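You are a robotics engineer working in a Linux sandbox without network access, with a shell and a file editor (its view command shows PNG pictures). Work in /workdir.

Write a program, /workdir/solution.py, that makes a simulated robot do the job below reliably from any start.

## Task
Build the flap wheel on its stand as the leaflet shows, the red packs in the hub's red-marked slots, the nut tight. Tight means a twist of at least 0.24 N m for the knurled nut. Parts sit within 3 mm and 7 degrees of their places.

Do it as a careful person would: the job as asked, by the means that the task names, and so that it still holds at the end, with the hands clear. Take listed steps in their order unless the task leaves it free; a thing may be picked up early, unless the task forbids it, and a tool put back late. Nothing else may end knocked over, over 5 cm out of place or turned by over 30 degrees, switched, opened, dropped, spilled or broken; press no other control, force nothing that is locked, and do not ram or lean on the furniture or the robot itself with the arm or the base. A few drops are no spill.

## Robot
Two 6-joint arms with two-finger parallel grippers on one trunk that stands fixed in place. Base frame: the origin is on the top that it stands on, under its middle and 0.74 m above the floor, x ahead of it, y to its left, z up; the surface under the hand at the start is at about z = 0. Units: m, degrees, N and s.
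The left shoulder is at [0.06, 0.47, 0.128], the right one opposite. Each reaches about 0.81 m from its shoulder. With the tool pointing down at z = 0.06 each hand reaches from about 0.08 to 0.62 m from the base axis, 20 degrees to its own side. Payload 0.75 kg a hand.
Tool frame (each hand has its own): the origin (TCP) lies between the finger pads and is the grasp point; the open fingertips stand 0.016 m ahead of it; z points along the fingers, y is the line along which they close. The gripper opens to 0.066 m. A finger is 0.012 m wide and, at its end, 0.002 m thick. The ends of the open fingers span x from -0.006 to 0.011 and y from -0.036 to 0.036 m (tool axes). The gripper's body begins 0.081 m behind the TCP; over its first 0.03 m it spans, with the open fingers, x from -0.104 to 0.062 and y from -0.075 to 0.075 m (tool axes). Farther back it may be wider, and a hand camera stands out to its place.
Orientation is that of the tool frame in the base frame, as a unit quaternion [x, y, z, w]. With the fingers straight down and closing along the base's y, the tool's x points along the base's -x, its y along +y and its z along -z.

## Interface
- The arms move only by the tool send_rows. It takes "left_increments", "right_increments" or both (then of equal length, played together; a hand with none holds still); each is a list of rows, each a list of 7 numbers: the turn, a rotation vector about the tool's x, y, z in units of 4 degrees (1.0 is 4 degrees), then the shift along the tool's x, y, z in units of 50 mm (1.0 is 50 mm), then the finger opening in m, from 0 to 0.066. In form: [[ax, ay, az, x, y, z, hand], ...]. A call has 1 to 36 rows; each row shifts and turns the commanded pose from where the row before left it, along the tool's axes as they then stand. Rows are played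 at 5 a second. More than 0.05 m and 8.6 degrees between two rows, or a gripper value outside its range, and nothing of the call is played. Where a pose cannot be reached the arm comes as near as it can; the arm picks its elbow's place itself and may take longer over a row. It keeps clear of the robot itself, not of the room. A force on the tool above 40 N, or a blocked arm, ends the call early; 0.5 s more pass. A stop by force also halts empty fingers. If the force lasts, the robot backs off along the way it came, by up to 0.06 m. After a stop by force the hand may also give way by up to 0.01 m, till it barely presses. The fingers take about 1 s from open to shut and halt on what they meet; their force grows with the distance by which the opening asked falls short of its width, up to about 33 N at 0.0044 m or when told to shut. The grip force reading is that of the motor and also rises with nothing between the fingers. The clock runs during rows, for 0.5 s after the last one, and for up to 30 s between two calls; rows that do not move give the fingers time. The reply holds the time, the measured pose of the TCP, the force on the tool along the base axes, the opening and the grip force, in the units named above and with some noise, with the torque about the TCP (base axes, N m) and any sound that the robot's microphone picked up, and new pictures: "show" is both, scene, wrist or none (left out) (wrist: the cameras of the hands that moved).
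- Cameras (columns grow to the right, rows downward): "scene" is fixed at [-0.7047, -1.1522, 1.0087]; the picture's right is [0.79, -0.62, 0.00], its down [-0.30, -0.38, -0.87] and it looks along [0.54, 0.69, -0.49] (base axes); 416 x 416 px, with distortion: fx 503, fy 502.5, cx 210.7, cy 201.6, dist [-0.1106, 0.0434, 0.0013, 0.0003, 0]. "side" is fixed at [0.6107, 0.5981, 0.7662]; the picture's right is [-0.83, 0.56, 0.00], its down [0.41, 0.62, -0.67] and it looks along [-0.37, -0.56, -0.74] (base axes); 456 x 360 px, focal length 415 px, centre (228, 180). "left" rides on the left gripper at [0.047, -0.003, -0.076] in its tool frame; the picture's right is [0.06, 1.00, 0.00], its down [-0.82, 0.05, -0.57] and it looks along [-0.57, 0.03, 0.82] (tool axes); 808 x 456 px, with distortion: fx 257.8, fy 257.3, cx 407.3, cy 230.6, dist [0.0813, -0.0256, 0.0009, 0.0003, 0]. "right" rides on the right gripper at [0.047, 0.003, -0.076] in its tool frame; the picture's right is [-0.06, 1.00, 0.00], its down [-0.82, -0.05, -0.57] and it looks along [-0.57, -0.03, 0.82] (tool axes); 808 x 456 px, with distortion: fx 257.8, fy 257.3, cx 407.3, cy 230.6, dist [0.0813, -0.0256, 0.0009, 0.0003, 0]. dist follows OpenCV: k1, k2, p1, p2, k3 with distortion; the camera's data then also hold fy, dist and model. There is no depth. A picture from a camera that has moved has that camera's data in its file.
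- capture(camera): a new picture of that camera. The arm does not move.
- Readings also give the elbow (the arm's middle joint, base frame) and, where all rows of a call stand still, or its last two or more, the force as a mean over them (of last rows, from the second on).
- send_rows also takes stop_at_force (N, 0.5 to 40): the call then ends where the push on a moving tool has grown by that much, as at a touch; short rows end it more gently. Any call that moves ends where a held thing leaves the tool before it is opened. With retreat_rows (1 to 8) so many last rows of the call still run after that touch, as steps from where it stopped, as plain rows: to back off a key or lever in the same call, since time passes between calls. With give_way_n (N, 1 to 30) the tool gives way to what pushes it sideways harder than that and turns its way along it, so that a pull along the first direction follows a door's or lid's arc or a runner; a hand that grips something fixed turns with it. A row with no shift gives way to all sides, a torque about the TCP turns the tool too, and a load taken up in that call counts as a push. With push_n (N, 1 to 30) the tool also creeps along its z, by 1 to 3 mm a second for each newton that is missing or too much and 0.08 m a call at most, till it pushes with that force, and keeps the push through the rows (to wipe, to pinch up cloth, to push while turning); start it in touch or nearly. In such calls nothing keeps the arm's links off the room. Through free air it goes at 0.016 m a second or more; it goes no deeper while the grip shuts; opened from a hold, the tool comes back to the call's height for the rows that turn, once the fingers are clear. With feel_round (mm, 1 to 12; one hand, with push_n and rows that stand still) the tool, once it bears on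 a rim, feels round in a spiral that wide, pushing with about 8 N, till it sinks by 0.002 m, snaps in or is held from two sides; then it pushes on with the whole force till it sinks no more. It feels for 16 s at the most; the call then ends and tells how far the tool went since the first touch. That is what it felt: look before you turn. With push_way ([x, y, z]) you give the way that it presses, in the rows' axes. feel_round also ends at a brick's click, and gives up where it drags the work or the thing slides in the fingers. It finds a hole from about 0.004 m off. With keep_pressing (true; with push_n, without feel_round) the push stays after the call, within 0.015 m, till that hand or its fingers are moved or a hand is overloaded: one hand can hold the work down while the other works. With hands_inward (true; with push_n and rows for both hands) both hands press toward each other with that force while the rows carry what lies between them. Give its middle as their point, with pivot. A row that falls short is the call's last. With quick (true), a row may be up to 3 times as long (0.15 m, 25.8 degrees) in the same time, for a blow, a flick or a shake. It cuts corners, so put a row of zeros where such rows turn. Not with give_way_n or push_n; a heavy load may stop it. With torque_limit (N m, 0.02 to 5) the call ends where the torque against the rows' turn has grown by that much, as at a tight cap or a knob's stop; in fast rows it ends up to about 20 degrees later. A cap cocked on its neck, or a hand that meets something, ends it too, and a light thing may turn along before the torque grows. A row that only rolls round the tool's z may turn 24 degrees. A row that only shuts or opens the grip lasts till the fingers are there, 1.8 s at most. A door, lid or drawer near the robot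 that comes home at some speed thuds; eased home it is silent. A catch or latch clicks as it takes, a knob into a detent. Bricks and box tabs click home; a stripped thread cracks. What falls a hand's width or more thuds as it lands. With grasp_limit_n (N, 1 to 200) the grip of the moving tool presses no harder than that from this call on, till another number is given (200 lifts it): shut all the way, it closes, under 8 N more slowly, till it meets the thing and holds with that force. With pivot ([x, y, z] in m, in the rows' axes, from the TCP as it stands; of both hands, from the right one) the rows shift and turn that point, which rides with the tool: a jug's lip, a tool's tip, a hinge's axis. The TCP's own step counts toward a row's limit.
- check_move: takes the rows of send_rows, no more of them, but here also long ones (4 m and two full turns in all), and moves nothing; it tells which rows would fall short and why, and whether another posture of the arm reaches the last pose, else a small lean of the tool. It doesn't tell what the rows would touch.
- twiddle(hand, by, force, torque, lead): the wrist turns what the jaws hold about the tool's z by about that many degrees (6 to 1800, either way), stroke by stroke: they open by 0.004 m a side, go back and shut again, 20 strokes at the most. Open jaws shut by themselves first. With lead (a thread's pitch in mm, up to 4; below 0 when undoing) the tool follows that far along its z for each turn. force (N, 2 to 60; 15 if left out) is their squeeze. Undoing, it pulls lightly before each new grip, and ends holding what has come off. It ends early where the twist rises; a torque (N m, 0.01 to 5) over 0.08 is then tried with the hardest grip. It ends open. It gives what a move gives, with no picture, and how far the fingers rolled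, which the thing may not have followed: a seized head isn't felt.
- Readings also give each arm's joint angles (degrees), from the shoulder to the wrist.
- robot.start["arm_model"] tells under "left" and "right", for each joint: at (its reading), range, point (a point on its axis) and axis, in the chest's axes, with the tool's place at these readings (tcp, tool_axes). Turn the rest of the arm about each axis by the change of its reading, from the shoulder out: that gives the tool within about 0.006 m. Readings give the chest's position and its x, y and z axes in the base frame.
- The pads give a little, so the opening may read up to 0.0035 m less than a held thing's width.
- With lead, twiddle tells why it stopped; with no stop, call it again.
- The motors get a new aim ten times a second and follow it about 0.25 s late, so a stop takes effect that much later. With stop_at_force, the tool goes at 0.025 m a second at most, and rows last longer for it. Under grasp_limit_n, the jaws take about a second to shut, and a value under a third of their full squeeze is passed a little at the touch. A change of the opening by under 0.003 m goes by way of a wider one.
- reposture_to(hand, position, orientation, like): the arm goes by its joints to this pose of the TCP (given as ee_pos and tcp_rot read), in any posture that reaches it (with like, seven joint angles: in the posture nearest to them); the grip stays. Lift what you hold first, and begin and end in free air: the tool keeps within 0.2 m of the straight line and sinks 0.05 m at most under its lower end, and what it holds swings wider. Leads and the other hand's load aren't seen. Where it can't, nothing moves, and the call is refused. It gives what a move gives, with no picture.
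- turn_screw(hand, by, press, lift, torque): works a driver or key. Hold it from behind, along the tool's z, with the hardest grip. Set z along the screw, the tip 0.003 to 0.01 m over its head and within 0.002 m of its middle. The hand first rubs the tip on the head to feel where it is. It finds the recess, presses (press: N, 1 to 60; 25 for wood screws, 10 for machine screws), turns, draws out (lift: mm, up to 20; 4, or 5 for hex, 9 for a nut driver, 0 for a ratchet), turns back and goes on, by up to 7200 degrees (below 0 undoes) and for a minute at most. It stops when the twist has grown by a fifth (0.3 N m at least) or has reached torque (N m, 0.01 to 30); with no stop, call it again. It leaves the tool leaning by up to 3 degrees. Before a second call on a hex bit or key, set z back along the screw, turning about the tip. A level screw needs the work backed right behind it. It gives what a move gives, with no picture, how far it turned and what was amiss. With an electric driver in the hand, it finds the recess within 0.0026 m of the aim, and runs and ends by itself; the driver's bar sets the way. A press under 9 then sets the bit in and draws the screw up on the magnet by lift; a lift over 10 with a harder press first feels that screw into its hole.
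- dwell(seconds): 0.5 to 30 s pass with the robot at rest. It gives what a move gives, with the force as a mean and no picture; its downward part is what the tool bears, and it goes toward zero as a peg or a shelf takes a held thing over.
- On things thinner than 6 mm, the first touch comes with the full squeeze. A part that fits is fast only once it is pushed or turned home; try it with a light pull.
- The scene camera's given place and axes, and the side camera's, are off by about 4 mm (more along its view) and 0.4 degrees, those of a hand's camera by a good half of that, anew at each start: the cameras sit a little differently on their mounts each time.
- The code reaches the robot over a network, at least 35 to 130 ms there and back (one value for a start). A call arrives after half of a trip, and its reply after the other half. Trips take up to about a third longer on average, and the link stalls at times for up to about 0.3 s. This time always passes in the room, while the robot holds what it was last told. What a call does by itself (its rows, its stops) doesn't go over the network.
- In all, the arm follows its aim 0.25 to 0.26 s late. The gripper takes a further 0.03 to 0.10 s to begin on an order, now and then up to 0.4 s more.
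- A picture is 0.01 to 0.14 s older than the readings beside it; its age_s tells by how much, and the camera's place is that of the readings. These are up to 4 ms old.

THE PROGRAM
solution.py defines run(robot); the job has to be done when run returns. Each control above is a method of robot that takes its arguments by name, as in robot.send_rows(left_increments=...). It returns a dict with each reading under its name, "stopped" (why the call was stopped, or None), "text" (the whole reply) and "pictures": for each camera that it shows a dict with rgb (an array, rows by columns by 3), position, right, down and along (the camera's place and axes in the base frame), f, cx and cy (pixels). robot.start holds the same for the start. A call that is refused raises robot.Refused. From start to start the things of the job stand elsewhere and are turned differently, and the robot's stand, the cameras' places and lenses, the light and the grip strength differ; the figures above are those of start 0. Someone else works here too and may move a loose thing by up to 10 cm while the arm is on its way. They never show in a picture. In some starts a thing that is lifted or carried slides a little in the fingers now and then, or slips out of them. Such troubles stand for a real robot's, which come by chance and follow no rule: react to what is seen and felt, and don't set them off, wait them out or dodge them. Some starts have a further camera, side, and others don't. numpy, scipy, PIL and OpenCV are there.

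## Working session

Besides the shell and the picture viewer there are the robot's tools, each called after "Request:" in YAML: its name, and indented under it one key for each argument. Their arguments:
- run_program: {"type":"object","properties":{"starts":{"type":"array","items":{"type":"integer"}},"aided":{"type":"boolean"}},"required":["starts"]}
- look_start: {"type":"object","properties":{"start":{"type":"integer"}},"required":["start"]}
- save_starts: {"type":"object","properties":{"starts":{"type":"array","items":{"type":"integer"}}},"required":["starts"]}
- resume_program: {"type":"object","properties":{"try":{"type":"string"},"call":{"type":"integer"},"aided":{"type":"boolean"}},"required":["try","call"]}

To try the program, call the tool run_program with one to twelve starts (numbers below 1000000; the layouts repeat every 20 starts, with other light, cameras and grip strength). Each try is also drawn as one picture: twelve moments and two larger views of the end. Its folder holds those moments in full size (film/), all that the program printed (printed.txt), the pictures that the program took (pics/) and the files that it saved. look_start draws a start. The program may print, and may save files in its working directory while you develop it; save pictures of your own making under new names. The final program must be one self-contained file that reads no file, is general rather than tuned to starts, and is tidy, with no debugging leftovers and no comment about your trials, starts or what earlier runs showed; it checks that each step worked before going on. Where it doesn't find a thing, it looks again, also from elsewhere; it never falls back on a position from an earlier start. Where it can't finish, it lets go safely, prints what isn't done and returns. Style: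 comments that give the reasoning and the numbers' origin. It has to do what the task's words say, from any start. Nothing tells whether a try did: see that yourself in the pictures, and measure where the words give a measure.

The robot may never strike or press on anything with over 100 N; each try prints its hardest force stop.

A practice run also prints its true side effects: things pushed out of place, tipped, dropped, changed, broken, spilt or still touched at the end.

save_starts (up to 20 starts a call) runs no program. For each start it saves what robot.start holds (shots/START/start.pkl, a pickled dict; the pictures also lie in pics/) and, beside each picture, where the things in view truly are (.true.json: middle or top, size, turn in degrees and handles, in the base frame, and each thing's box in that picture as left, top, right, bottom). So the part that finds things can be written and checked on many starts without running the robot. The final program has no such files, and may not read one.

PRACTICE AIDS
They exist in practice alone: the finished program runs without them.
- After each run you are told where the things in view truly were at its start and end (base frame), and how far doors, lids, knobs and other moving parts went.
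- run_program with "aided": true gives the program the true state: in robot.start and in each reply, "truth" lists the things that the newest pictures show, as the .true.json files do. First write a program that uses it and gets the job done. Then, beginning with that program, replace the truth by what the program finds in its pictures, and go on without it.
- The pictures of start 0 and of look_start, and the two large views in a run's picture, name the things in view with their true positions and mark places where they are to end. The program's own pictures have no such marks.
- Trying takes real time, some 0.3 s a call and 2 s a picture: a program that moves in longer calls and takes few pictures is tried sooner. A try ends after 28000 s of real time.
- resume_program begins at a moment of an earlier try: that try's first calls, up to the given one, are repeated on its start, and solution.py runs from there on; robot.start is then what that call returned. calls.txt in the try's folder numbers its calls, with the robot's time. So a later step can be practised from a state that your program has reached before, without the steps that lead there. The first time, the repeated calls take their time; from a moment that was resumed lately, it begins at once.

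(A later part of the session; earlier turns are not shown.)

```bash
cd /workdir && cat src/k_do.py; cat dev/harness.py dev/run1.py dev/sum.py
```

```text
    # ------------------------------------------------------------ picking and putting down

    def measure(self, view, part):
        """A part's pose in a close view, in which the arm's last errors show as a slight lean and lift."""
        near = self.neighbours(part)
        turns = np.arange(-8, 9, 4) if part.kind in PACKS + ("hub",) else [0]
        fit = lock_on_part([view], part.kind, part.T, near, 8 * MM, turns)
        sigma = [0.2 * DEG, 0.2 * DEG, 3 * DEG * (len(turns) > 1), 2 * MM, 2 * MM, 1.2 * MM]
        return fit_pose([view], part.shape, fit.T, sigma, near, (4, 3, 2, 1.5))

    def pick(self, arm, part, hold, way):
        _, part.T, arm.grip = way
        self.travel(arm, raised(part.T @ hold, HOVER), look=True)
        view = self.look(arm)
        fit = self.measure(view, part)
        if fit.overall < 0.4 or paint_share([view], part.kind, fit.T) < 0.4:
            self.lose(part)
            raise Trouble(f"the {part.kind} is not where it was")
        part.T = fit.T
        tool = part.T @ hold
        over = raised(tool, max(HEIGHT[part.kind] + 4 * MM - apply(hold, TIP * UP)[2], 0))
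        self.go(arm, arm.straight(over))
        arm.settle(over, (1 * DEG, 1.2 * MM, 2.5 * MM), tries=4)
        self.go(arm, arm.straight(tool), pace=8 * MM, touch=True)
        arm.settle(tool, (1 * DEG, 1.5 * MM, 1 * MM), tries=3)
        arm.jaws(0)
        if not -5 * MM < arm.width - WIDTH[part.kind] < 2 * MM:
            self.lose(part)
            raise Trouble(f"the jaws closed to {arm.width / MM:.0f} mm on the {part.kind}")
        held = inv(arm.T) @ part.T
        held[1, 3] = 0
        arm.held = Thing(part.kind, held)
        self.loose.remove(part)
        self.go(arm, arm.straight(raised(arm.T, HOVER)), look=True)
        self.gauge_held(self.look(arm))

    def gauge_held(self, view):
        """Finds the part's pose in the jaws. One picture tells its tilt poorly, so a slide has to be plain."""
        arm, held = view.arm, view.arm.held
        self.check_hold(arm)
        others = [(view, thing.shape, view.back @ thing.T) for thing in [self.stand] + self.built]

        def fitted(T, sigma):
            fit = Fit(lambda x: [(view, held.shape, inv(arm.mount) @ nudge(x) @ T)], sigma, hidden=lambda x: others)
            fit.T = nudge(fit.x) @ T
            return fit

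        turns = np.outer(np.arange(-16, 17, 4) * DEG, held.T[1, :3])
        shifts = lattice((9 * MM, 1.5 * MM), None, (12 * MM, 2 * MM)) @ view.tool[:3, :3].T
        starts = seek([view], held.shape, view.tool @ held.T, turns, shifts, keep=2)
        slid = max((fitted(T, SLID) for T in [held.T] + [inv(view.tool) @ T for T in starts]), key=lambda f: f.overall)
        still = fitted(held.T, STILL)
        fit = slid if slid.overall > max(still.overall + 0.05, 0.4) else still
        held.T = fit.T
        return fit

    def let_go(self, arm, rise):
        T = arm.T @ arm.held.T
        part, arm.held = Thing(arm.held.kind, T), None
        arm.jaws(arm.width + LOOSEN + 2 * MM)
        self.go(arm, arm.straight(raised(arm.T, rise)), pace=15 * MM, look=True)
        return part

    def put_down(self, arm, T):
        self.travel(arm, raised(T @ inv(arm.held.T), HOVER), look=True)
        self.gauge_held(self.look(arm))
        tool = T @ inv(arm.held.T)
        self.go(arm, arm.straight(raised(tool, 5 * MM)))
        arm.edge_toward(raised(tool, -1.5 * MM), (0.7 * DEG, 3 * MM, 1 * MM), touch=True)
        part = self.let_go(arm, HOVER)
        part.T = level(part.T)
        self.loose.append(part)

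    # ------------------------------------------------------------ fitting

    def gauge(self, view):
        """Fits the stand, and the hub with its play on the square, to one picture.

        The result's `local` is the small motion from the map's frame to that in which this arm works here.
        """
        held = view.arm.held
        pivot = raised(self.stand.T, SEAT["cover"])
        hub = [thing for thing in self.built if thing.kind == "hub"]
        rest = [thing for thing in self.built + self.loose if thing not in hub and apart(thing.T, pivot) < 0.16]
        in_hand = [(view, held.shape, view.back @ view.tool @ held.T)] if held else []

        def local(x):
            return pivot @ nudge(x[:6]) @ inv(pivot)

        def play(x):
            return nudge([0, 0, *x[6:], 0])

        def scene(x):
            back = view.back @ local(x)
            return [(view, self.stand.shape, back @ self.stand.T)] + [(view, h.shape, back @ h.T @ play(x)) for h in hub]

        def hidden(x):
            return in_hand + [(view, thing.shape, view.back @ local(x) @ thing.T) for thing in rest]

        fit = Fit(scene, [0.25 * DEG] * 3 + [1.5 * MM] * 3 + [2 * DEG, 0.3 * MM, 0.3 * MM], (8, 5, 3, 2, 1.5),
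                  hidden=hidden)
        fit.local = local(fit.x)
        fit.hub = fit.local @ hub[0].T @ play(fit.x) @ inv(hub[0].T) if hub else None
        return fit

    def aim(self, arm, seat):
        """By a new picture: the tool's pose with the held part seated, and the part's leading point on the tool."""
        view, held = self.look(arm), arm.held
        self.gauge_held(view)
        fit = self.gauge(view)
        there = (fit.hub if held.kind in PACKS else fit.local) @ seat
        return there @ inv(held.T), apply(held.T, ROOT if held.kind in PACKS else (0, 0, 0))

    def enter(self, arm, seat, mouth, catch, tool, at):
        """Takes the held part's underside through a mouth that lies so high over its seat.

        The arm gives way by about 1 mm a newton, so an aim below the mouth is a light push on a part that misses.
        """
        kind = arm.held.kind
        push = 4 * MM if kind in PACKS else 6 * MM  # a pack's root is on a lever that turns it in the jaws
        within = (0.8 * DEG, catch / 3, 1.5 * MM)
        for aside in np.array([(0, 0), (0, 0), (-1, 0), (1, 0), (0, 1), (0, -1)]) * MM:
            if not self.can_fit(arm, seat):
                break
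            over = raised(seat @ shift(*aside, 0) @ inv(seat) @ tool, mouth)
            self.go(arm, arm.straight(raised(over, 4 * MM)), pace=8 * MM)
            arm.settle(raised(over, 3.5 * MM), within, at)
            arm.edge_toward(raised(over, -push), within, at, touch=True, look=True)
            tool, at = self.aim(arm, seat)
            off = apply(arm.T, at) - apply(tool, at)
            if off[2] < mouth - 1.7 * MM and np.hypot(*off[:2]) < catch + 1 * MM:
                return tool, at
            self.go(arm, arm.straight(raised(arm.T, 8 * MM)), pace=8 * MM)
        raise Trouble(f"the {kind} does not go on")

    def height_of(self, view, part, frame):
        """The fit of a part on the spindle. Its `height` is how far it stands above its seat."""
        others = [Thing(thing.kind, frame @ thing.T) for thing in [self.stand] + self.built if thing is not part]
        seat = frame @ part.T
        starts = [seat] + seek([view], part.shape, seat, [0 * UP], np.outer(np.arange(3, 40, 1.5) * MM, UP))
        sigma = [1 * DEG, 1 * DEG, 2 * DEG * (part.kind in PACKS + ("hub",)), 0.5 * MM, 0.4 * MM, 2 * MM]
        fit = max((fit_pose([view], part.shape, T, sigma, others) for T in starts), key=lambda f: f.overall)
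        fit.height = gap(seat, fit.T)[5]
        return fit

    def fit_on(self, arm, seat):
        kind = arm.held.kind
        top = MOUTHS[kind][0][0] - SEAT[kind]
        self.travel(arm, raised(seat @ inv(arm.held.T), top + 14 * MM), look=True)
        tool, at = self.aim(arm, seat)
        for height, catch in MOUTHS[kind]:
            tool, at = self.enter(arm, seat, height - SEAT[kind], catch, tool, at)
        if kind == "nut":
            return self.tighten(arm, seat, tool, at)
        self.go(arm, arm.straight(raised(tool, -2.5 * MM)), pace=6 * MM, touch=True)
        self.let_go(arm, top + 4 * MM)
        self.check_seat(arm, Thing(kind, seat))

    def check_seat(self, arm, part):
        """Counts a part as fitted only if it is seen in its seat."""
        self.built.append(part)
        view = self.look(arm)
        fit = self.gauge(view)
        if part.kind == "hub":
            part.T = inv(fit.local) @ fit.hub @ part.T
        frame = fit.hub if part.kind in PACKS else fit.local
        fit = self.height_of(view, part, frame)
        if fit.overall < 0.3 or fit.height > 3 * MM:
            self.built.remove(part)
            part.T = inv(frame) @ fit.T
            (self.lost if fit.overall < 0.3 else self.loose).append(part)
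            raise Trouble(f"the {part.kind} is not in its seat")

    def tighten(self, arm, seat, tool, at):
        """Runs the nut down in strokes of the wrist, and pulls it tight."""
        arm.edge_toward(raised(tool, 5 * MM), (0.8 * DEG, 0.5 * MM, 1.5 * MM), at, touch=True)  # the thread starts at 8 mm
        middle = apply(tool, at) + UP * (3 * MM + TIP)
        arm.held, tight = None, False
        for _ in range(12):  # 8 mm at a pitch of 1.25 mm are 8 strokes
            tight = not arm.roll(min(STROKE - arm.wrist_turn, 2 * STROKE), 8 * DEG, torque_limit=0.25) and self.pull(arm)
            arm.jaws(WIDTH["nut"] + 16 * MM)
            if tight:
                break
            arm.roll(-STROKE - arm.wrist_turn, 23 * DEG)
            arm.settle(hand_down(middle, heading(arm.T @ DOWN)), (1 * DEG, 1 * MM, 2 * MM), tries=4)
            arm.jaws(0)
            if arm.width < WIDTH["nut"] - 5 * MM:
                break
        self.go(arm, arm.straight(raised(arm.T, 25 * MM)), pace=15 * MM, look=True)
        nut = Thing("nut", seat)
        self.check_seat(arm, nut)
        if not tight:
            raise Trouble("the nut does not get tight")

    def pull(self, arm):
        """Turns on in small steps. True once the twist is well over what is asked."""
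        for _ in range(6):
            arm.roll(3 * DEG, 1 * DEG)
            twist = arm.reply[arm.hand + "_ft_torque"][2]
            if twist > TIGHT + 0.2:
                break
        return twist > TIGHT + 0.1  # the joint's friction is up to 0.1 N m of the reading

    # ------------------------------------------------------------ the whole job

    def step(self, kind):
        for _ in range(8):
            if not any(part.kind == kind for part in self.loose):
                self.search(kind)
            plan = kind in PACKS and self.clear_way() or self.plan(kind)
            if not plan:
                break
            arm, part, hold, way, T, final = plan
            self.pick(arm, part, hold, way)
            if final:
                return self.fit_on(arm, T)
            self.put_down(arm, T)
        raise Trouble(f"no hand can take the {kind}")

    def recover(self):
        """After a trouble: frees the hands, and puts down what they still hold."""
        for arm in self.arms:
            if not arm.held and arm.grip < arm.width:
                arm.jaws(arm.width + 2 * LOOSEN)
            if arm.T[2, 3] < 0.17:
                arm.follow(arm.straight(lifted(arm, arm.T, 0.17)), pace=15 * MM)
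            if arm.held:
                self.set_aside(arm)

    def set_aside(self, arm):
        part = Thing(arm.held.kind, arm.T @ arm.held.T)
        plans = self.places(part, [(0, arm, inv(arm.held.T), None)], self.ways_to_fit(part.kind))
        self.put_down(arm, min(plans, key=lambda plan: plan[0])[1][4])

    def work(self):
        self.survey()
        troubles = 0
        while len(self.built) < len(STEPS):
            try:
                self.recover() if troubles else None
                self.step(STEPS[len(self.built)])
                troubles = 0
            except Trouble as trouble:
                print("Trouble:", trouble)
                troubles += 1
                if troubles > 5:
                    break
        for arm in self.arms:
            self.park(arm)

# ======== dev harness
import pickle, sys, time, traceback, os
np.set_printoptions(formatter={'float':lambda x:'%.2f'%x}, linewidth=200)
U6=np.array([DEG]*3+[MM]*3)
class Spy:
    def __init__(s,robot,n=0): s.robot=robot; s.n=n; s.start=robot.start; s.Refused=robot.Refused; s.log=open('calls.log','w'); s.full=open('full.pkl','wb'); pickle.dump((n,'start',{},{k:v for k,v in robot.start.items() if k!='pictures'}),s.full)
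    def __getattr__(s,name):
        f=getattr(s.robot,name)
        def g(**k):
            t0=time.time(); r=f(**k); dt=time.time()-t0; s.n+=1; s.last=r; pickle.dump((s.n,name,k,{a:b for a,b in r.items() if a!='pictures'}),s.full); s.full.flush()
            rows=k.get('left_increments') or k.get('right_increments'); h='left' if 'left_increments' in k or k.get('hand')=='left' else 'right'
            extra=[l for l in r.get('text','').split('\n') if not l.startswith(('left_','right_','chest','time_s','left j','right j'))]
            print(s.n,'%.1f'%dt,r.get('time_s'),name,h,len(rows) if rows else '',{a:b for a,b in k.items() if 'incr' not in a},r.get(h+'_ee_pos'),r.get(h+'_gripper_width'),r.get(h+'_grasp_force'),r.get(h+'_force'),r.get('stopped'),extra,file=s.log,flush=True)
            return r
        return g
SPY=[None]
def note(*a): print('[%d]'%SPY[0].n,*a,file=NOTE,flush=True)
NOTE=open('notes.txt','w')
def overlay(view,fit,name):
    sc=2; im=cv2.resize(view.rgb[:330,150:660,::-1],None,fx=sc,fy=sc,interpolation=cv2.INTER_CUBIC)
    for e,T,s in [t for f in (fit if isinstance(fit,list) else [fit]) for t in zip(f.edges,f.poses,f.support)]:
        if e.view is view:
            for p,k in zip(view.project(apply(T,e.P)),s):
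                cv2.circle(im,tuple(int(v) for v in ((p-(150,0)+.5)*sc-.5)*16),14,(0,255,0) if k>.4 else (255,0,255),-1,cv2.LINE_AA,4)
    os.makedirs('ov',exist_ok=True); cv2.imwrite('ov/%04d_%s.jpg'%(SPY[0].n,name),im,[1,88])
def wrapm(cls,name,after=None,before=None):
    f=getattr(cls,name)
    def g(self,*a,**k):
        b=before(self,*a,**k) if before else None
        r=f(self,*a,**k)
        if after: after(self,r,b,*a,**k)
        return r
    setattr(cls,name,g)
def a_measure(J,fit,b,view,part): overlay(view,fit,'measure_'+part.kind); note('measure',part.kind,'q%.2f'%fit.overall,gap(part.T,fit.T)/U6)
LAST={}
def a_gauge(J,fit,b,view,*a,**k):
    overlay(view,[fit]+([LAST['held']] if view.arm.held and LAST.get('view') is view else []),'gauge'); note('gauge q',np.array(fit.quality),[len(e) for e in fit.edges],'local',fit.x[:6]/U6,'hub',fit.x[6:9]/U6[2:5])
def a_held(J,fit,b,view):
    LAST.update(held=fit,view=view); overlay(view,fit,'held'); D=fit.T@inv(b); note('held q%.2f'%fit.overall,len(fit.edges[0]),np.r_[turn_vec(D),D[:3,3]]/U6,'w %.1f'%(view.arm.width/MM))
def a_aim(J,r,b,arm,seat):
    tool,at=r; d=seat[:3,:3].T@(apply(arm.T,at)-apply(tool,at)); note('   part at',d/MM+(0,0,SEAT[arm.held.kind]/MM),'turn',seat[:3,:3].T@error(tool,arm.T)[:3]/DEG)
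wrapm(Job,'measure',a_measure); wrapm(Job,'gauge',a_gauge); wrapm(Job,'gauge_held',a_held,lambda J,view:view.arm.held.T.copy()); wrapm(Job,'aim',a_aim)
def a_height(J,fit,b,view,part,frame): overlay(view,fit,'height'); note('SEATED',part.kind,'q%.2f'%fit.overall,len(fit.edges[0]),'height %.1f'%(fit.height/MM),gap(frame@part.T,fit.T)/U6)
wrapm(Job,'height_of',a_height)
wrapm(Job,'review',lambda J,r,b,views:note('review lost',[p.kind for p in J.lost],'last',[(p.kind,p.T[:2,3]*100) for p in J.loose[-2:]]))
wrapm(Job,'put_down',None,lambda J,arm,T:note('PUT',arm.held.kind,T[:2,3]*100))
_Ti=Trouble.__init__
def _ti(s,*a): _Ti(s,*a); note('TROUBLE',*a)
Trouble.__init__=_ti
wrapm(Job,'pick',None,lambda J,arm,part,hold,way:note('PICK',arm.hand,part.kind,part.T[:2,3]*100,'pitch %.0f'%(lean(hold@DOWN)/DEG)))
wrapm(Arm,'jaws',lambda A,r,b,o,**k:note('jaws %.1f -> %.1f'%(o/MM,A.width/MM),A.reply[A.hand+'_grasp_force']))
wrapm(Arm,'settle',lambda A,r,b,goal,within,at=(0,0,0),**k:note('settle',SPY[0].n-b,error(A.T@shift(*at),goal@shift(*at))/U6),lambda *a,**k:SPY[0].n)
def save(J,name):
    rs=[J.robot]; J.robot=None
    reps=[a.reply for a in J.arms]
    for a in J.arms: a.robot=None; a.reply={k:v for k,v in a.reply.items() if k!='pictures'}
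    def plain(t): return (t.kind,t.T,None if t.kind in SHAPES else t.shape.__dict__)
    st=dict(n=SPY[0].n,job={k:(v if k not in('stand','loose','built','fixtures','arms','lost') else None) for k,v in J.__dict__.items()},stand=plain(J.stand),loose=[plain(t) for t in J.loose],lost=[plain(t) for t in J.lost],built=[plain(t) for t in J.built],fixtures=[plain(t) for t in J.fixtures],
        arms=[dict({k:v for k,v in a.__dict__.items() if k not in('chain','held')},chain=a.chain.__dict__,held=a.held and plain(a.held)) for a in J.arms])
    pickle.dump(st,open('state_%s_%04d.pkl'%(name,SPY[0].n),'wb'))
    J.robot=rs[0]
    for a,r in zip(J.arms,reps): a.robot=rs[0]; a.reply=r
def restore(robot,f):
    st=pickle.load(open(f,'rb')); J=Job.__new__(Job); J.__dict__.update(st['job']); J.robot=robot
    def thing(p):
        if p is None: return None
        sh=None
        if p[2]: sh=Shape(1); sh.__dict__.update(p[2])
        return Thing(p[0],p[1],sh)
    J.stand=thing(st['stand'])
    for k in ('loose','built','fixtures','lost'): setattr(J,k,[thing(p) for p in st.get(k,[])])
    J.arms=[]
    for d in st['arms']:
        a=Arm.__new__(Arm); a.__dict__.update(d); a.robot=robot; c=Chain.__new__(Chain); c.__dict__.update(d['chain']); a.chain=c; a.held=thing(d['held']); J.arms.append(a)
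    if robot is not None: robot.n=st['n']
    return J
T0=time.time()
def a_step(J,r,b,kind):
    save(J,kind); note('done',kind,'%.0f'%(time.time()-T0))
wrapm(Job,'step',a_step)
wrapm(Job,'survey',lambda J,r,b:(save(J,'survey'),note('survey',len(J.loose),'%.0f'%(time.time()-T0))))
wrapm(Job,'recover',None,lambda J:save(J,'trouble'))
wrapm(Job,'pull',lambda J,r,b,arm:note('PULL',r,arm.reply[arm.hand+'_ft_torque']))
def run(robot):
    SPY[0]=robot=Spy(robot)
    try: Job(robot).work()
    except Exception: traceback.print_exc()
    import resource
    print('time %.0f cpu %.0f rss %d'%(time.time()-T0,time.process_time(),resource.getrusage(0).ru_maxrss/1000))
import sys,glob,re
for d in sorted(glob.glob('/workdir/runs/%s_start*'%sys.argv[1])):
    L=open(d+'/notes.txt').read().split('\n'); out=[]
    for l in L:
        m=re.match(r'\[(\d+)\] (.*)',l)
        if not m: continue
        n,t=m.groups()
        if t.startswith('SEATED'): w=t.split(); out.append('%s:%s/%s'%(w[1][0],w[2][1:],w[5]))
        elif t.startswith('PUT'): out.append('put-'+t.split()[1][0])
        elif t.startswith(('TROUBLE','review','PULL','survey')): out.append('\n   ['+n+'] '+t[:150]+'\n  ')
    print(d.split('/')[-1],' '.join(out))
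```

```bash
cd /workdir && cat dev/lib.py dev/pv.py dev/t14.py dev/t15.py dev/sv.py dev/mont.py dev/t12.py; ls runs/019_start14 runs/019_start14/pics | head -80; python dev/sum.py 019; df -h /workdir | tail -1; nproc; free -g
```

```text
import glob,pickle,json,sys,os
open('/tmp/all_src.py','w').write(''.join(open(_f).read() for _f in sorted(glob.glob('/workdir/src/*.py')))); exec(compile(open('/tmp/all_src.py').read(),'/tmp/all_src.py','exec'))
np.set_printoptions(precision=4, suppress=True, linewidth=170)
def campose(p):
    R=np.c_[p['right'],p['down'],p['along']]; U,_,Vt=np.linalg.svd(R); return pose(U@Vt,p['position'])
def toolpose(r,h): return pose(Rotation.from_quat(r[h+'_tcp_rot']).as_matrix(),r[h+'_ee_pos'])
def draw(view,items,box=None,sc=3,gain=1.0):
    x0,y0,x1,y1=box or (0,0,*view.size)
    im=view.rgb[y0:y1,x0:x1,::-1]
    if gain!=1: im=(255*(im/255.)**(1/gain)).astype(np.uint8)
    im=cv2.resize(im,None,fx=sc,fy=sc,interpolation=cv2.INTER_CUBIC)
    for e,T in items:
        if not len(e): continue
        uv=view.project(apply(T,e.P)); s=e.support(T) if hasattr(e,'weight') else np.ones(len(uv))
        for p,k in zip(uv,s):
            q=((p-(x0,y0)+.5)*sc-.5)*16
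            cv2.circle(im,tuple(int(v) for v in q),int(16*(1 if sc>1.5 else .6)),(0,255,0) if k>.4 else (255,0,255),-1,cv2.LINE_AA,4)
    return im
def tile(ims,cols,out='/workdir/v/a.png'):
    H=max(i.shape[0] for i in ims);W=max(i.shape[1] for i in ims)
    ims=[cv2.copyMakeBorder(i,0,H-i.shape[0],0,W-i.shape[1],0) for i in ims]
    while len(ims)%cols: ims.append(np.zeros_like(ims[0]))
    cv2.imwrite(out,np.vstack([np.hstack(ims[i:i+cols]) for i in range(0,len(ims),cols)]))
exec(open('/workdir/dev/lib.py').read()); exec(open('/workdir/dev/full.py').read())
_h=open('/workdir/dev/harness.py').read(); exec(_h[_h.index('def restore'):])
U6=np.array([DEG]*3+[MM]*3)
np.set_printoptions(formatter={'float':lambda x:'%.2f'%x}, linewidth=200)
def views_of(d,J,only=None):
    L=loadfull(d); files=sorted(f for f in glob.glob(d+'/pics/*.png') if not os.path.basename(f).startswith('000'))
    shots=[(n,('left' if 'left_increments' in k else 'right') if name=='send_rows' else k['camera']) for n,name,k,r in L if k.get('show') or name=='capture']
    files=files[-len(shots):]; last={}
    rep={}
    for n,name,k,r in L:
        if 'left_ee_pos' in r: last=r
        rep[n]=last
    for (n,h),f in zip(shots,files):
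        assert h in f
        if only is not None and n not in only: continue
        arm=J.arms[h=='right']; arm.read(rep[n]); p=json.load(open(f[:-4]+'.json')); p['rgb']=cv2.imread(f)[...,::-1]
        v=View(arm,p); v.blocked=finger_mask(v,arm.mount,arm.width); yield n,v
exec(open('/workdir/dev/pv.py').read())
PAL=np.array([(0,0,0),(0,0,0),(0,0,0),(0,0,255),(255,0,0),(0,200,0),(0,255,255),(128,128,128),(140,190,210)],np.uint8)
ims=[]
for spec in sys.argv[1:]:
    d,ns=spec.split(':'); d='/workdir/runs/'+d; J=restore(None,glob.glob(d+'/state_survey*')[0])
    print([a.table_tint for a in J.arms])
    for n,v in views_of(d,J,list(map(int,ns.split(',')))):
        ims+=[v.rgb[:300,:,::-1].copy(),PAL[v.paint][:300]]
tile(ims,2)
exec(open('/workdir/dev/lib.py').read())
class R: pass
rows=[]
for s in range(100):
    r=R(); r.start=pickle.load(open(f'/workdir/shots/{s}/start.pkl','rb'))
    for h in HANDS:
        a=Arm(r,h); v=View(a,r.start['pictures'][h]); m,q=find_mount(v,a.mount,a.width); d=gap(a.mount,m); a.mount=m; v.update(); v.blocked=finger_mask(v,m,a.width)
        uv,seen=v.pixels(lattice((0.18, 0.005), (0.3, 0.005), None) + (0.27, 0, 0)); px=np.rint(uv[seen]).astype(int); c=v.soft[px[:,1],px[:,0]]
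        med=np.median(c,0); t=np.log(med+10)
        g=v.rgb[...,1].astype(np.float32); hp=(g-cv2.GaussianBlur(g,(0,0),1.5))[px[:,1],px[:,0]]
        rows.append((s,h,med,(c[:,0]>250).mean(),(c[:,2]>250).mean(),t[0]-t[1],t[2]-t[1],np.median(np.abs(hp))*1.48,q,d[3:]/MM,v.rgb))
rows.sort(key=lambda r:r[2].sum())
for r in rows[:6]+rows[95:98]+rows[-22:]: print(r[0],r[1],r[2].round(),'sat %.2f %.2f tint %.2f %.2f noise %.1f q %.2f'%r[3:9],r[9].round(1))
A=np.array([r[3:9] for r in rows]); print(np.percentile(A,[0,5,50,95,100],axis=0))
print([ (r[0],r[1],round(r[8],2)) for r in sorted(rows,key=lambda r:r[8])[:6]])
noisy=sorted(rows,key=lambda r:-r[7])[:2]; 
sel=rows[:2]+rows[-4:]+noisy
ims=[]
for r in sel:
    im=r[-1][:300,:,::-1].copy(); cv2.putText(im,'%d %s'%r[:2],(5,20),0,.6,(0,0,255),2); ims.append(im)
tile(ims,2)
exec(open('/workdir/dev/lib.py').read()); exec('NAME='+open('/workdir/dev/shapes0.py').read().split('NAME=')[1].split('def fingers')[0])
import time
class R: pass
def load(s):
    f=sorted(glob.glob(f'/workdir/runs/0[01][09]_start{s}/log.pkl'))[-1]
    r=R(); r.start,log=pickle.load(open(f,'rb'))
    arms={h:Arm(r,h) for h in HANDS}; views=[]
    for e in log:
        a=arms[e['hand']]; a.q=e['q']; a.width=e['width']
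        v=View(a,e['picture']); v.name=e['hand'][0]+e['name']
        if e['name']=='start': a.first_mount=a.mount=find_mount(v,a.mount,v.opening)[0]; a.errors=np.zeros(15); v.update()
        v.blocked=finger_mask(v,a.mount,v.opening); views.append(v)
    for a in arms.values():
        S=[]
        for v in views:
            if v.arm is a:
                uv,ok=v.pixels(lattice((0.18,.01),(0.3,.01),None)+(0.27,0,0)); px=np.rint(uv[ok]).astype(int)
                S.append(np.array(v.tint())[:,px[:,1],px[:,0]])
        a.table_tint=np.median(np.hstack(S),1)
    return list(arms.values()),views
import sys,cv2,numpy as np
# usage: mont.py out cols scale x0,y0,x1,y1 files...
out,cols,sc,box=sys.argv[1],int(sys.argv[2]),float(sys.argv[3]),sys.argv[4]
ims=[]
for f in sys.argv[5:]:
    b=box
    if '@' in f: f,b=f.split('@')
    im=cv2.imread(f)
    if b!='-':
        x0,y0,x1,y1=map(int,b.split(',')); im=im[y0:y1,x0:x1]
    im=cv2.resize(im,None,fx=sc,fy=sc,interpolation=cv2.INTER_CUBIC if sc>1 else cv2.INTER_AREA)
    cv2.putText(im,f.split('/')[-1][:-4],(3,14),0,.5,(0,255,255),1)
    ims.append(im)
H=max(i.shape[0] for i in ims);W=max(i.shape[1] for i in ims)
ims=[cv2.copyMakeBorder(i,0,H-i.shape[0],0,W-i.shape[1],0) for i in ims]
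while len(ims)%cols: ims.append(np.zeros_like(ims[0]))
cv2.imwrite(out,np.vstack([np.hstack(ims[i:i+cols]) for i in range(0,len(ims),cols)]))
# dry-run of the planner on truth layouts
exec(open('/workdir/dev/sv.py').read())
STAND={0:(.295,.09),1:(.295,.09),2:(.295,-.01),3:(.295,-.01),4:(.245,-.01),5:(.245,-.06),6:(.245,.09),7:(.295,-.01),8:(.295,-.01),9:(.295,-.01)}
def leafof(s):
    for f in glob.glob(f'/workdir/shots/{s}/pics/*.true.json'):
        for t in json.load(open(f))['things']:
            if t['name']=='leaflet': return Thing('leaflet',shift(*t['centre'][:2],0)@spin((t['yaw']+90)*DEG)@shift(-.0965,0,0))
for s in map(int,sys.argv[1:]):
    r=R(); r.start=pickle.load(open(f'/workdir/shots/{s}/start.pkl','rb'))
    J=Job(r); J.stand=Thing('stand',shift(*STAND[s],0)); J.fixtures.append(leafof(s)); J.loose=[Thing(k,T) for k,T in truth(s)]
    out=[]; t=time.time()
    for kind in STEPS:
        for n in range(6):
            p=J.clear_way() or J.plan(kind)
            if not p: out.append(kind+' NONE'+str([(p.T[:2,3],round(heading(p.T)/DEG)) for p in J.loose if p.kind==kind])+str(len(J.ways_to_fit(kind)))); break
            arm,part,hold,pick,T,final=p
            part.T=T; pitch=np.arcsin(-hold[0,2]*np.sign(-hold[0,0]) if part.kind in PACKS else np.sin(lean(hold@DOWN)))/DEG
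            out.append('%s%s:%s%.0f/%.1f'%(part.kind[0],'' if final else '>(%.2f,%.2f)'%tuple(T[:2,3]),arm.hand[0].upper(),pitch,pick[0]))
            if final: J.loose.remove(part); J.built.append(part); break
    print(s,'%.0fs'%(time.time()-t),' '.join(out),flush=True)
runs/019_start14:
calls.log
calls.txt
film
film.png
full.pkl
notes.txt
ov
pics
printed.txt
solution.py
state_flange_0033.pkl
state_survey_0017.pkl
state_trouble_0039.pkl
state_trouble_0059.pkl
state_trouble_0078.pkl
state_trouble_0097.pkl
state_trouble_0116.pkl

runs/019_start14/pics:
000_left.json
000_left.png
000_right.json
000_right.png
000_scene.json
000_scene.png
000_side.json
000_side.png
004_left.json
004_left.png
005_left.json
005_left.png
006_left.json
006_left.png
008_left.json
008_left.png
009_left.json
009_left.png
011_left.json
011_left.png
013_left.json
013_left.png
016_right.json
016_right.png
017_right.json
017_right.png
018_right.json
018_right.png
020_right.json
020_right.png
021_right.json
021_right.png
023_right.json
023_right.png
025_right.json
025_right.png
028_left.json
028_left.png
033_left.json
033_left.png
035_left.json
035_left.png
039_left.json
039_left.png
043_left.json
043_left.png
047_left.json
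047_left.png
048_left.json
048_left.png
052_left.json
052_left.png
055_right.json
055_right.png
056_right.json
056_right.png
059_right.json
059_right.png
060_right.json
060_right.png
019_start10 
   [17] survey 13 121
   f:0.82/1.0 h:0.84/0.4 r:0.58/0.0 r:0.63/0.4 r:0.71/-0.4 r:0.63/2.2 g:0.54/0.5 g:0.57/0.7 g:0.55/0.9 g:0.59/1.2 put-c c:0.74/1.1 s:0.67/2.2 
   [272] PULL True [0.09, -0.21, 0.45]
   n:0.58/-0.1
019_start11 
   [17] survey 13 119
   f:0.79/1.0 put-h 
   [48] TROUBLE the hub is not where it was
   
   [53] review lost [] last [('green', array([24.66, -16.69])), ('hub', array([13.53, -5.97]))]
   
   [55] TROUBLE the hub is not where it was
   
   [61] review lost [] last [('green', array([24.66, -16.69])), ('hub', array([13.54, -5.98]))]
   
   [63] TROUBLE the hub is not where it was
   
   [69] review lost [] last [('green', array([24.66, -16.69])), ('hub', array([13.55, -5.96]))]
   
   [71] TROUBLE the hub is not where it was
   
   [77] review lost [] last [('green', array([24.66, -16.69])), ('hub', array([13.55, -5.97]))]
   
   [79] TROUBLE the hub is not where it was
   
   [85] review lost [] last [('green', array([24.66, -16.69])), ('hub', array([13.54, -5.98]))]
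   
   [87] TROUBLE the hub is not where it was
  
019_start12 
   [17] survey 13 121
   f:0.78/1.6 h:0.85/0.4 r:0.62/0.0 r:0.65/-0.0 r:0.63/0.4 put-r r:0.60/1.0 g:0.57/0.6 g:0.55/0.7 g:0.57/0.4 g:0.61/1.8 c:0.77/0.7 s:0.70/1.9 
   [310] PULL True [-0.47, -0.02, 0.46]
   n:0.57/-0.1
019_start13 
   [17] survey 13 120
   f:0.79/1.3 put-h h:0.89/0.3 r:0.62/0.9 r:0.59/0.9 r:0.55/1.8 r:0.61/0.5 g:0.49/0.6 g:0.52/0.5 g:0.43/0.2 put-g g:0.56/0.9 c:0.71/0.8 s:0.70/1.7 
   [310] PULL True [-0.15, -0.15, 0.55]
   n:0.62/0.9
019_start14 
   [17] survey 10 113
   f:0.77/1.5 
   [38] review lost ['nut'] last [('spacer', array([25.34, -21.72])), ('hub', array([22.47, -14.02]))]
   
   [39] TROUBLE the hub is not where it was
   
   [43] review lost ['hub'] last [('spacer', array([25.34, -21.72])), ('nut', array([55.26, -10.29]))]
   
   [59] review lost ['hub'] last [('spacer', array([25.34, -21.72])), ('nut', array([55.26, -10.29]))]
   
   [59] TROUBLE the hub is nowhere to be seen
   
   [62] review lost ['hub'] last [('spacer', array([25.34, -21.72])), ('nut', array([55.26, -10.29]))]
   
   [78] review lost ['hub'] last [('spacer', array([25.34, -21.72])), ('nut', array([55.26, -10.29]))]
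   
   [78] TROUBLE the hub is nowhere to be seen
   
   [81] review lost ['hub'] last [('spacer', array([25.34, -21.72])), ('nut', array([55.26, -10.29]))]
   
   [97] review lost ['hub'] last [('spacer', array([25.34, -21.72])), ('nut', array([55.26, -10.29]))]
   
   [97] TROUBLE the hub is nowhere to be seen
   
   [100] review lost ['hub'] last [('spacer', array([25.34, -21.72])), ('nut', array([55.26, -10.29]))]
   
   [116] review lost ['hub'] last [('spacer', array([25.34, -21.72])), ('nut', array([55.26, -10.29]))]
   
   [116] TROUBLE the hub is nowhere to be seen
   
   [119] review lost ['hub'] last [('spacer', array([25.34, -21.72])), ('nut', array([55.26, -10.29]))]
   
   [135] review lost ['hub'] last [('spacer', array([25.34, -21.72])), ('nut', array([55.26, -10.29]))]
   
   [135] TROUBLE the hub is nowhere to be seen
  
019_start15 
   [17] survey 12 112
   f:0.79/1.4 
   [42] TROUBLE the hub has slipped out of the fingers
   
   [48] review lost [] last [('hub', array([32.54, -18.15])), ('green', array([5.98, -22.97]))]
   
   [53] TROUBLE the hub has slipped out of the fingers
   
   [58] review lost [] last [('green', array([5.98, -22.97])), ('hub', array([32.79, -18.24]))]
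   h:0.74/0.5 put-g r:0.53/0.2 r:0.58/0.5 r:0.56/0.0 put-r r:0.60/0.1 g:0.55/0.5 g:0.47/0.2 g:0.50/0.5 put-g g:0.42/0.3 c:0.69/1.2 s:0.61/1.5 
   [282] TROUBLE the nut is not where it was
   
   [287] review lost [] last [('nut', array([15.99, -12.43]))]
   
   [288] TROUBLE the nut is not where it was
   
   [293] review lost [] last [('nut', array([16.00, -12.44]))]
   
   [354] PULL True [0.26, -0.05, 0.45]
   n:0.53/-0.2
019_start16 
   [17] survey 12 119
   f:0.78/1.1 h:0.89/0.2 r:0.62/0.5 r:0.58/0.2 r:0.60/0.7 
   [90] review lost [] last [('green', array([9.28, -21.45])), ('red', array([4.86, 19.65]))]
   r:0.61/0.6 g:0.55/0.6 g:0.58/2.3 g:0.47/1.0 g:0.55/0.8 
   [161] TROUBLE the cover is not where it was
   
   [165] review lost [] last [('spacer', array([34.98, -5.19])), ('cover', array([38.69, -14.25]))]
   c:0.75/1.0 s:0.75/2.5 
   [247] PULL True [-0.02, -0.15, 0.46]
   n:0.72/1.0
019_start17 
   [17] survey 13 120
   f:0.77/1.7 
   [34] TROUBLE the hub is not where it was
   
   [39] review lost [] last [('red', array([9.83, 32.21])), ('hub', array([10.56, -8.71]))]
   h:0.72/0.6 put-g r:0.50/0.8 r:0.57/0.5 r:0.42/1.7 r:0.57/0.2 g:0.53/0.4 g:0.49/0.5 put-g g:0.56/0.5 put-g g:0.51/0.2 c:0.64/1.4 
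   [238] TROUBLE the spacer does not go on
   put-s s:0.64/1.9 
   [323] PULL True [-0.38, -0.07, 0.47]
   n:0.48/1.6
/dev/vda        252G  3.1G   79G   4% /
2
               total        used        free      shared  buff/cache   available
Mem:               3           0           3           0           0           3
Swap:              0           0           0
```

View /workdir/start0/pics/000_side.png

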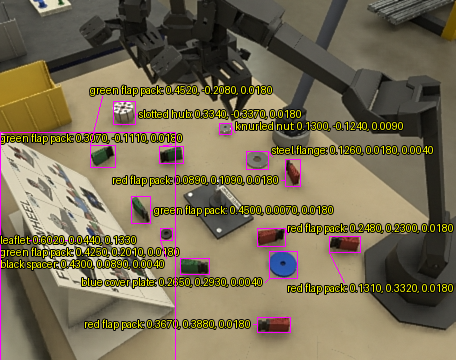

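```bash
cd /workdir && python dev/t14.py 019_start14:4,11,12,15,39,42 && cp v/a.png v/b.png && python dev/t15.py
```

```text
[array([0.08, -0.22], dtype=float32), array([0.00, -0.05], dtype=float32)]
90 left [143. 133. 105.] sat 0.00 0.00 tint 0.07 -0.22 noise 1.0 q 0.91 [-0.3  2.  -4.7]
21 right [145. 134. 107.] sat 0.00 0.00 tint 0.08 -0.21 noise 0.9 q 0.94 [-0.5  2.1  0.1]
13 right [149. 132. 105.] sat 0.00 0.00 tint 0.11 -0.22 noise 0.8 q 0.90 [-0.7 -1.   3.3]
24 left [155. 136. 106.] sat 0.00 0.00 tint 0.12 -0.23 noise 1.0 q 0.94 [-0.2  1.7  0. ]
49 left [149. 140. 109.] sat 0.00 0.00 tint 0.06 -0.23 noise 0.9 q 0.93 [-0.1  2.3 -3.9]
61 left [156. 138. 107.] sat 0.00 0.00 tint 0.11 -0.23 noise 0.8 q 0.85 [0.8 0.7 3.6]
77 left [189. 167. 133.] sat 0.01 0.01 tint 0.11 -0.21 noise 1.0 q 0.92 [-0.5 -0.2 -2.1]
99 right [190. 168. 132.] sat 0.00 0.00 tint 0.12 -0.23 noise 1.0 q 0.94 [-1.3 -0.7  2.9]
47 left [184. 169. 137.] sat 0.00 0.00 tint 0.08 -0.20 noise 1.0 q 0.93 [-1.7 -0.6  4.8]
74 right [227. 203. 157.] sat 0.07 0.00 tint 0.11 -0.24 noise 1.2 q 0.95 [-1.7  0.4 -0.6]
11 right [227. 199. 162.] sat 0.12 0.00 tint 0.13 -0.20 noise 1.0 q 0.88 [-0.1 -1.1 -1.1]
81 right [228. 202. 159.] sat 0.00 0.00 tint 0.12 -0.23 noise 0.9 q 0.87 [ 1.9 -0.8  0.3]
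93 left [239. 198. 153.] sat 0.31 0.00 tint 0.18 -0.25 noise 1.0 q 0.92 [-1.4 -0.   4. ]
31 right [222. 202. 168.] sat 0.10 0.00 tint 0.09 -0.18 noise 1.2 q 0.89 [ 0.9 -0.9  4.7]
44 left [226. 203. 166.] sat 0.00 0.00 tint 0.10 -0.19 noise 0.7 q 0.88 [3.1 0.3 0.5]
63 right [225. 203. 167.] sat 0.03 0.01 tint 0.10 -0.19 noise 0.9 q 0.90 [ 1.5 -1.7 -2.5]
39 left [226. 205. 165.] sat 0.00 0.00 tint 0.09 -0.20 noise 0.8 q 0.84 [ 3.7  1.1 -0.6]
34 right [227. 208. 167.] sat 0.12 0.00 tint 0.08 -0.21 noise 1.0 q 0.93 [ 0.8  0.8 -2.2]
68 left [228. 205. 170.] sat 0.01 0.00 tint 0.10 -0.18 noise 1.0 q 0.88 [-0.5 -0.6 -0.9]
59 right [215. 204. 185.] sat 0.00 0.00 tint 0.05 -0.09 noise 1.1 q 0.94 [ 1.2 -2.6  3.2]
89 right [227. 210. 168.] sat 0.08 0.01 tint 0.08 -0.21 noise 1.2 q 0.94 [2.1 0.4 2.4]
71 left [236. 209. 163.] sat 0.16 0.04 tint 0.12 -0.24 noise 1.2 q 0.94 [-0.1  2.3  2.5]
51 left [222. 210. 181.] sat 0.01 0.01 tint 0.05 -0.14 noise 1.1 q 0.90 [1.7 1.6 1.7]
69 right [239. 208. 168.] sat 0.20 0.02 tint 0.13 -0.20 noise 1.0 q 0.94 [-4.6 -1.   0. ]
44 right [254. 210. 160.] sat 0.67 0.01 tint 0.18 -0.26 noise 0.9 q 0.92 [-2.8 -0.9 -1.8]
83 right [235. 218. 177.] sat 0.01 0.00 tint 0.07 -0.20 noise 0.9 q 0.90 [ 3.  -0.8 -1. ]
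51 right [231. 219. 187.] sat 0.13 0.12 tint 0.05 -0.15 noise 1.0 q 0.90 [-2.2  1.1  1.4]
39 right [243. 229. 188.] sat 0.13 0.00 tint 0.05 -0.19 noise 1.1 q 0.92 [-0.1  0.7 -4.1]
60 left [254. 226. 182.] sat 0.67 0.01 tint 0.11 -0.21 noise 1.1 q 0.91 [ 0.8 -0.4 -3. ]
93 right [247. 233. 190.] sat 0.45 0.01 tint 0.06 -0.19 noise 1.1 q 0.94 [ 0.9 -0.2  0.2]
14 right [255. 254. 242.] sat 0.80 0.32 tint 0.00 -0.05 noise 0.7 q 0.94 [0.7 0.8 2.5]
[[ 0.      0.     -0.0209 -0.3221  0.7313  0.826 ]
 [ 0.      0.      0.0382 -0.2608  0.8439  0.868 ]
 [ 0.0004  0.0002  0.0927 -0.205   0.9774  0.9247]
 [ 0.1227  0.0158  0.1403 -0.1455  1.1166  0.944 ]
 [ 0.8026  0.3161  0.2445 -0.0484  1.3211  0.9489]]
[(17, 'right', np.float64(0.83)), (59, 'left', np.float64(0.84)), (39, 'left', np.float64(0.84)), (99, 'left', np.float64(0.85)), (61, 'left', np.float64(0.85)), (57, 'right', np.float64(0.86))]
```

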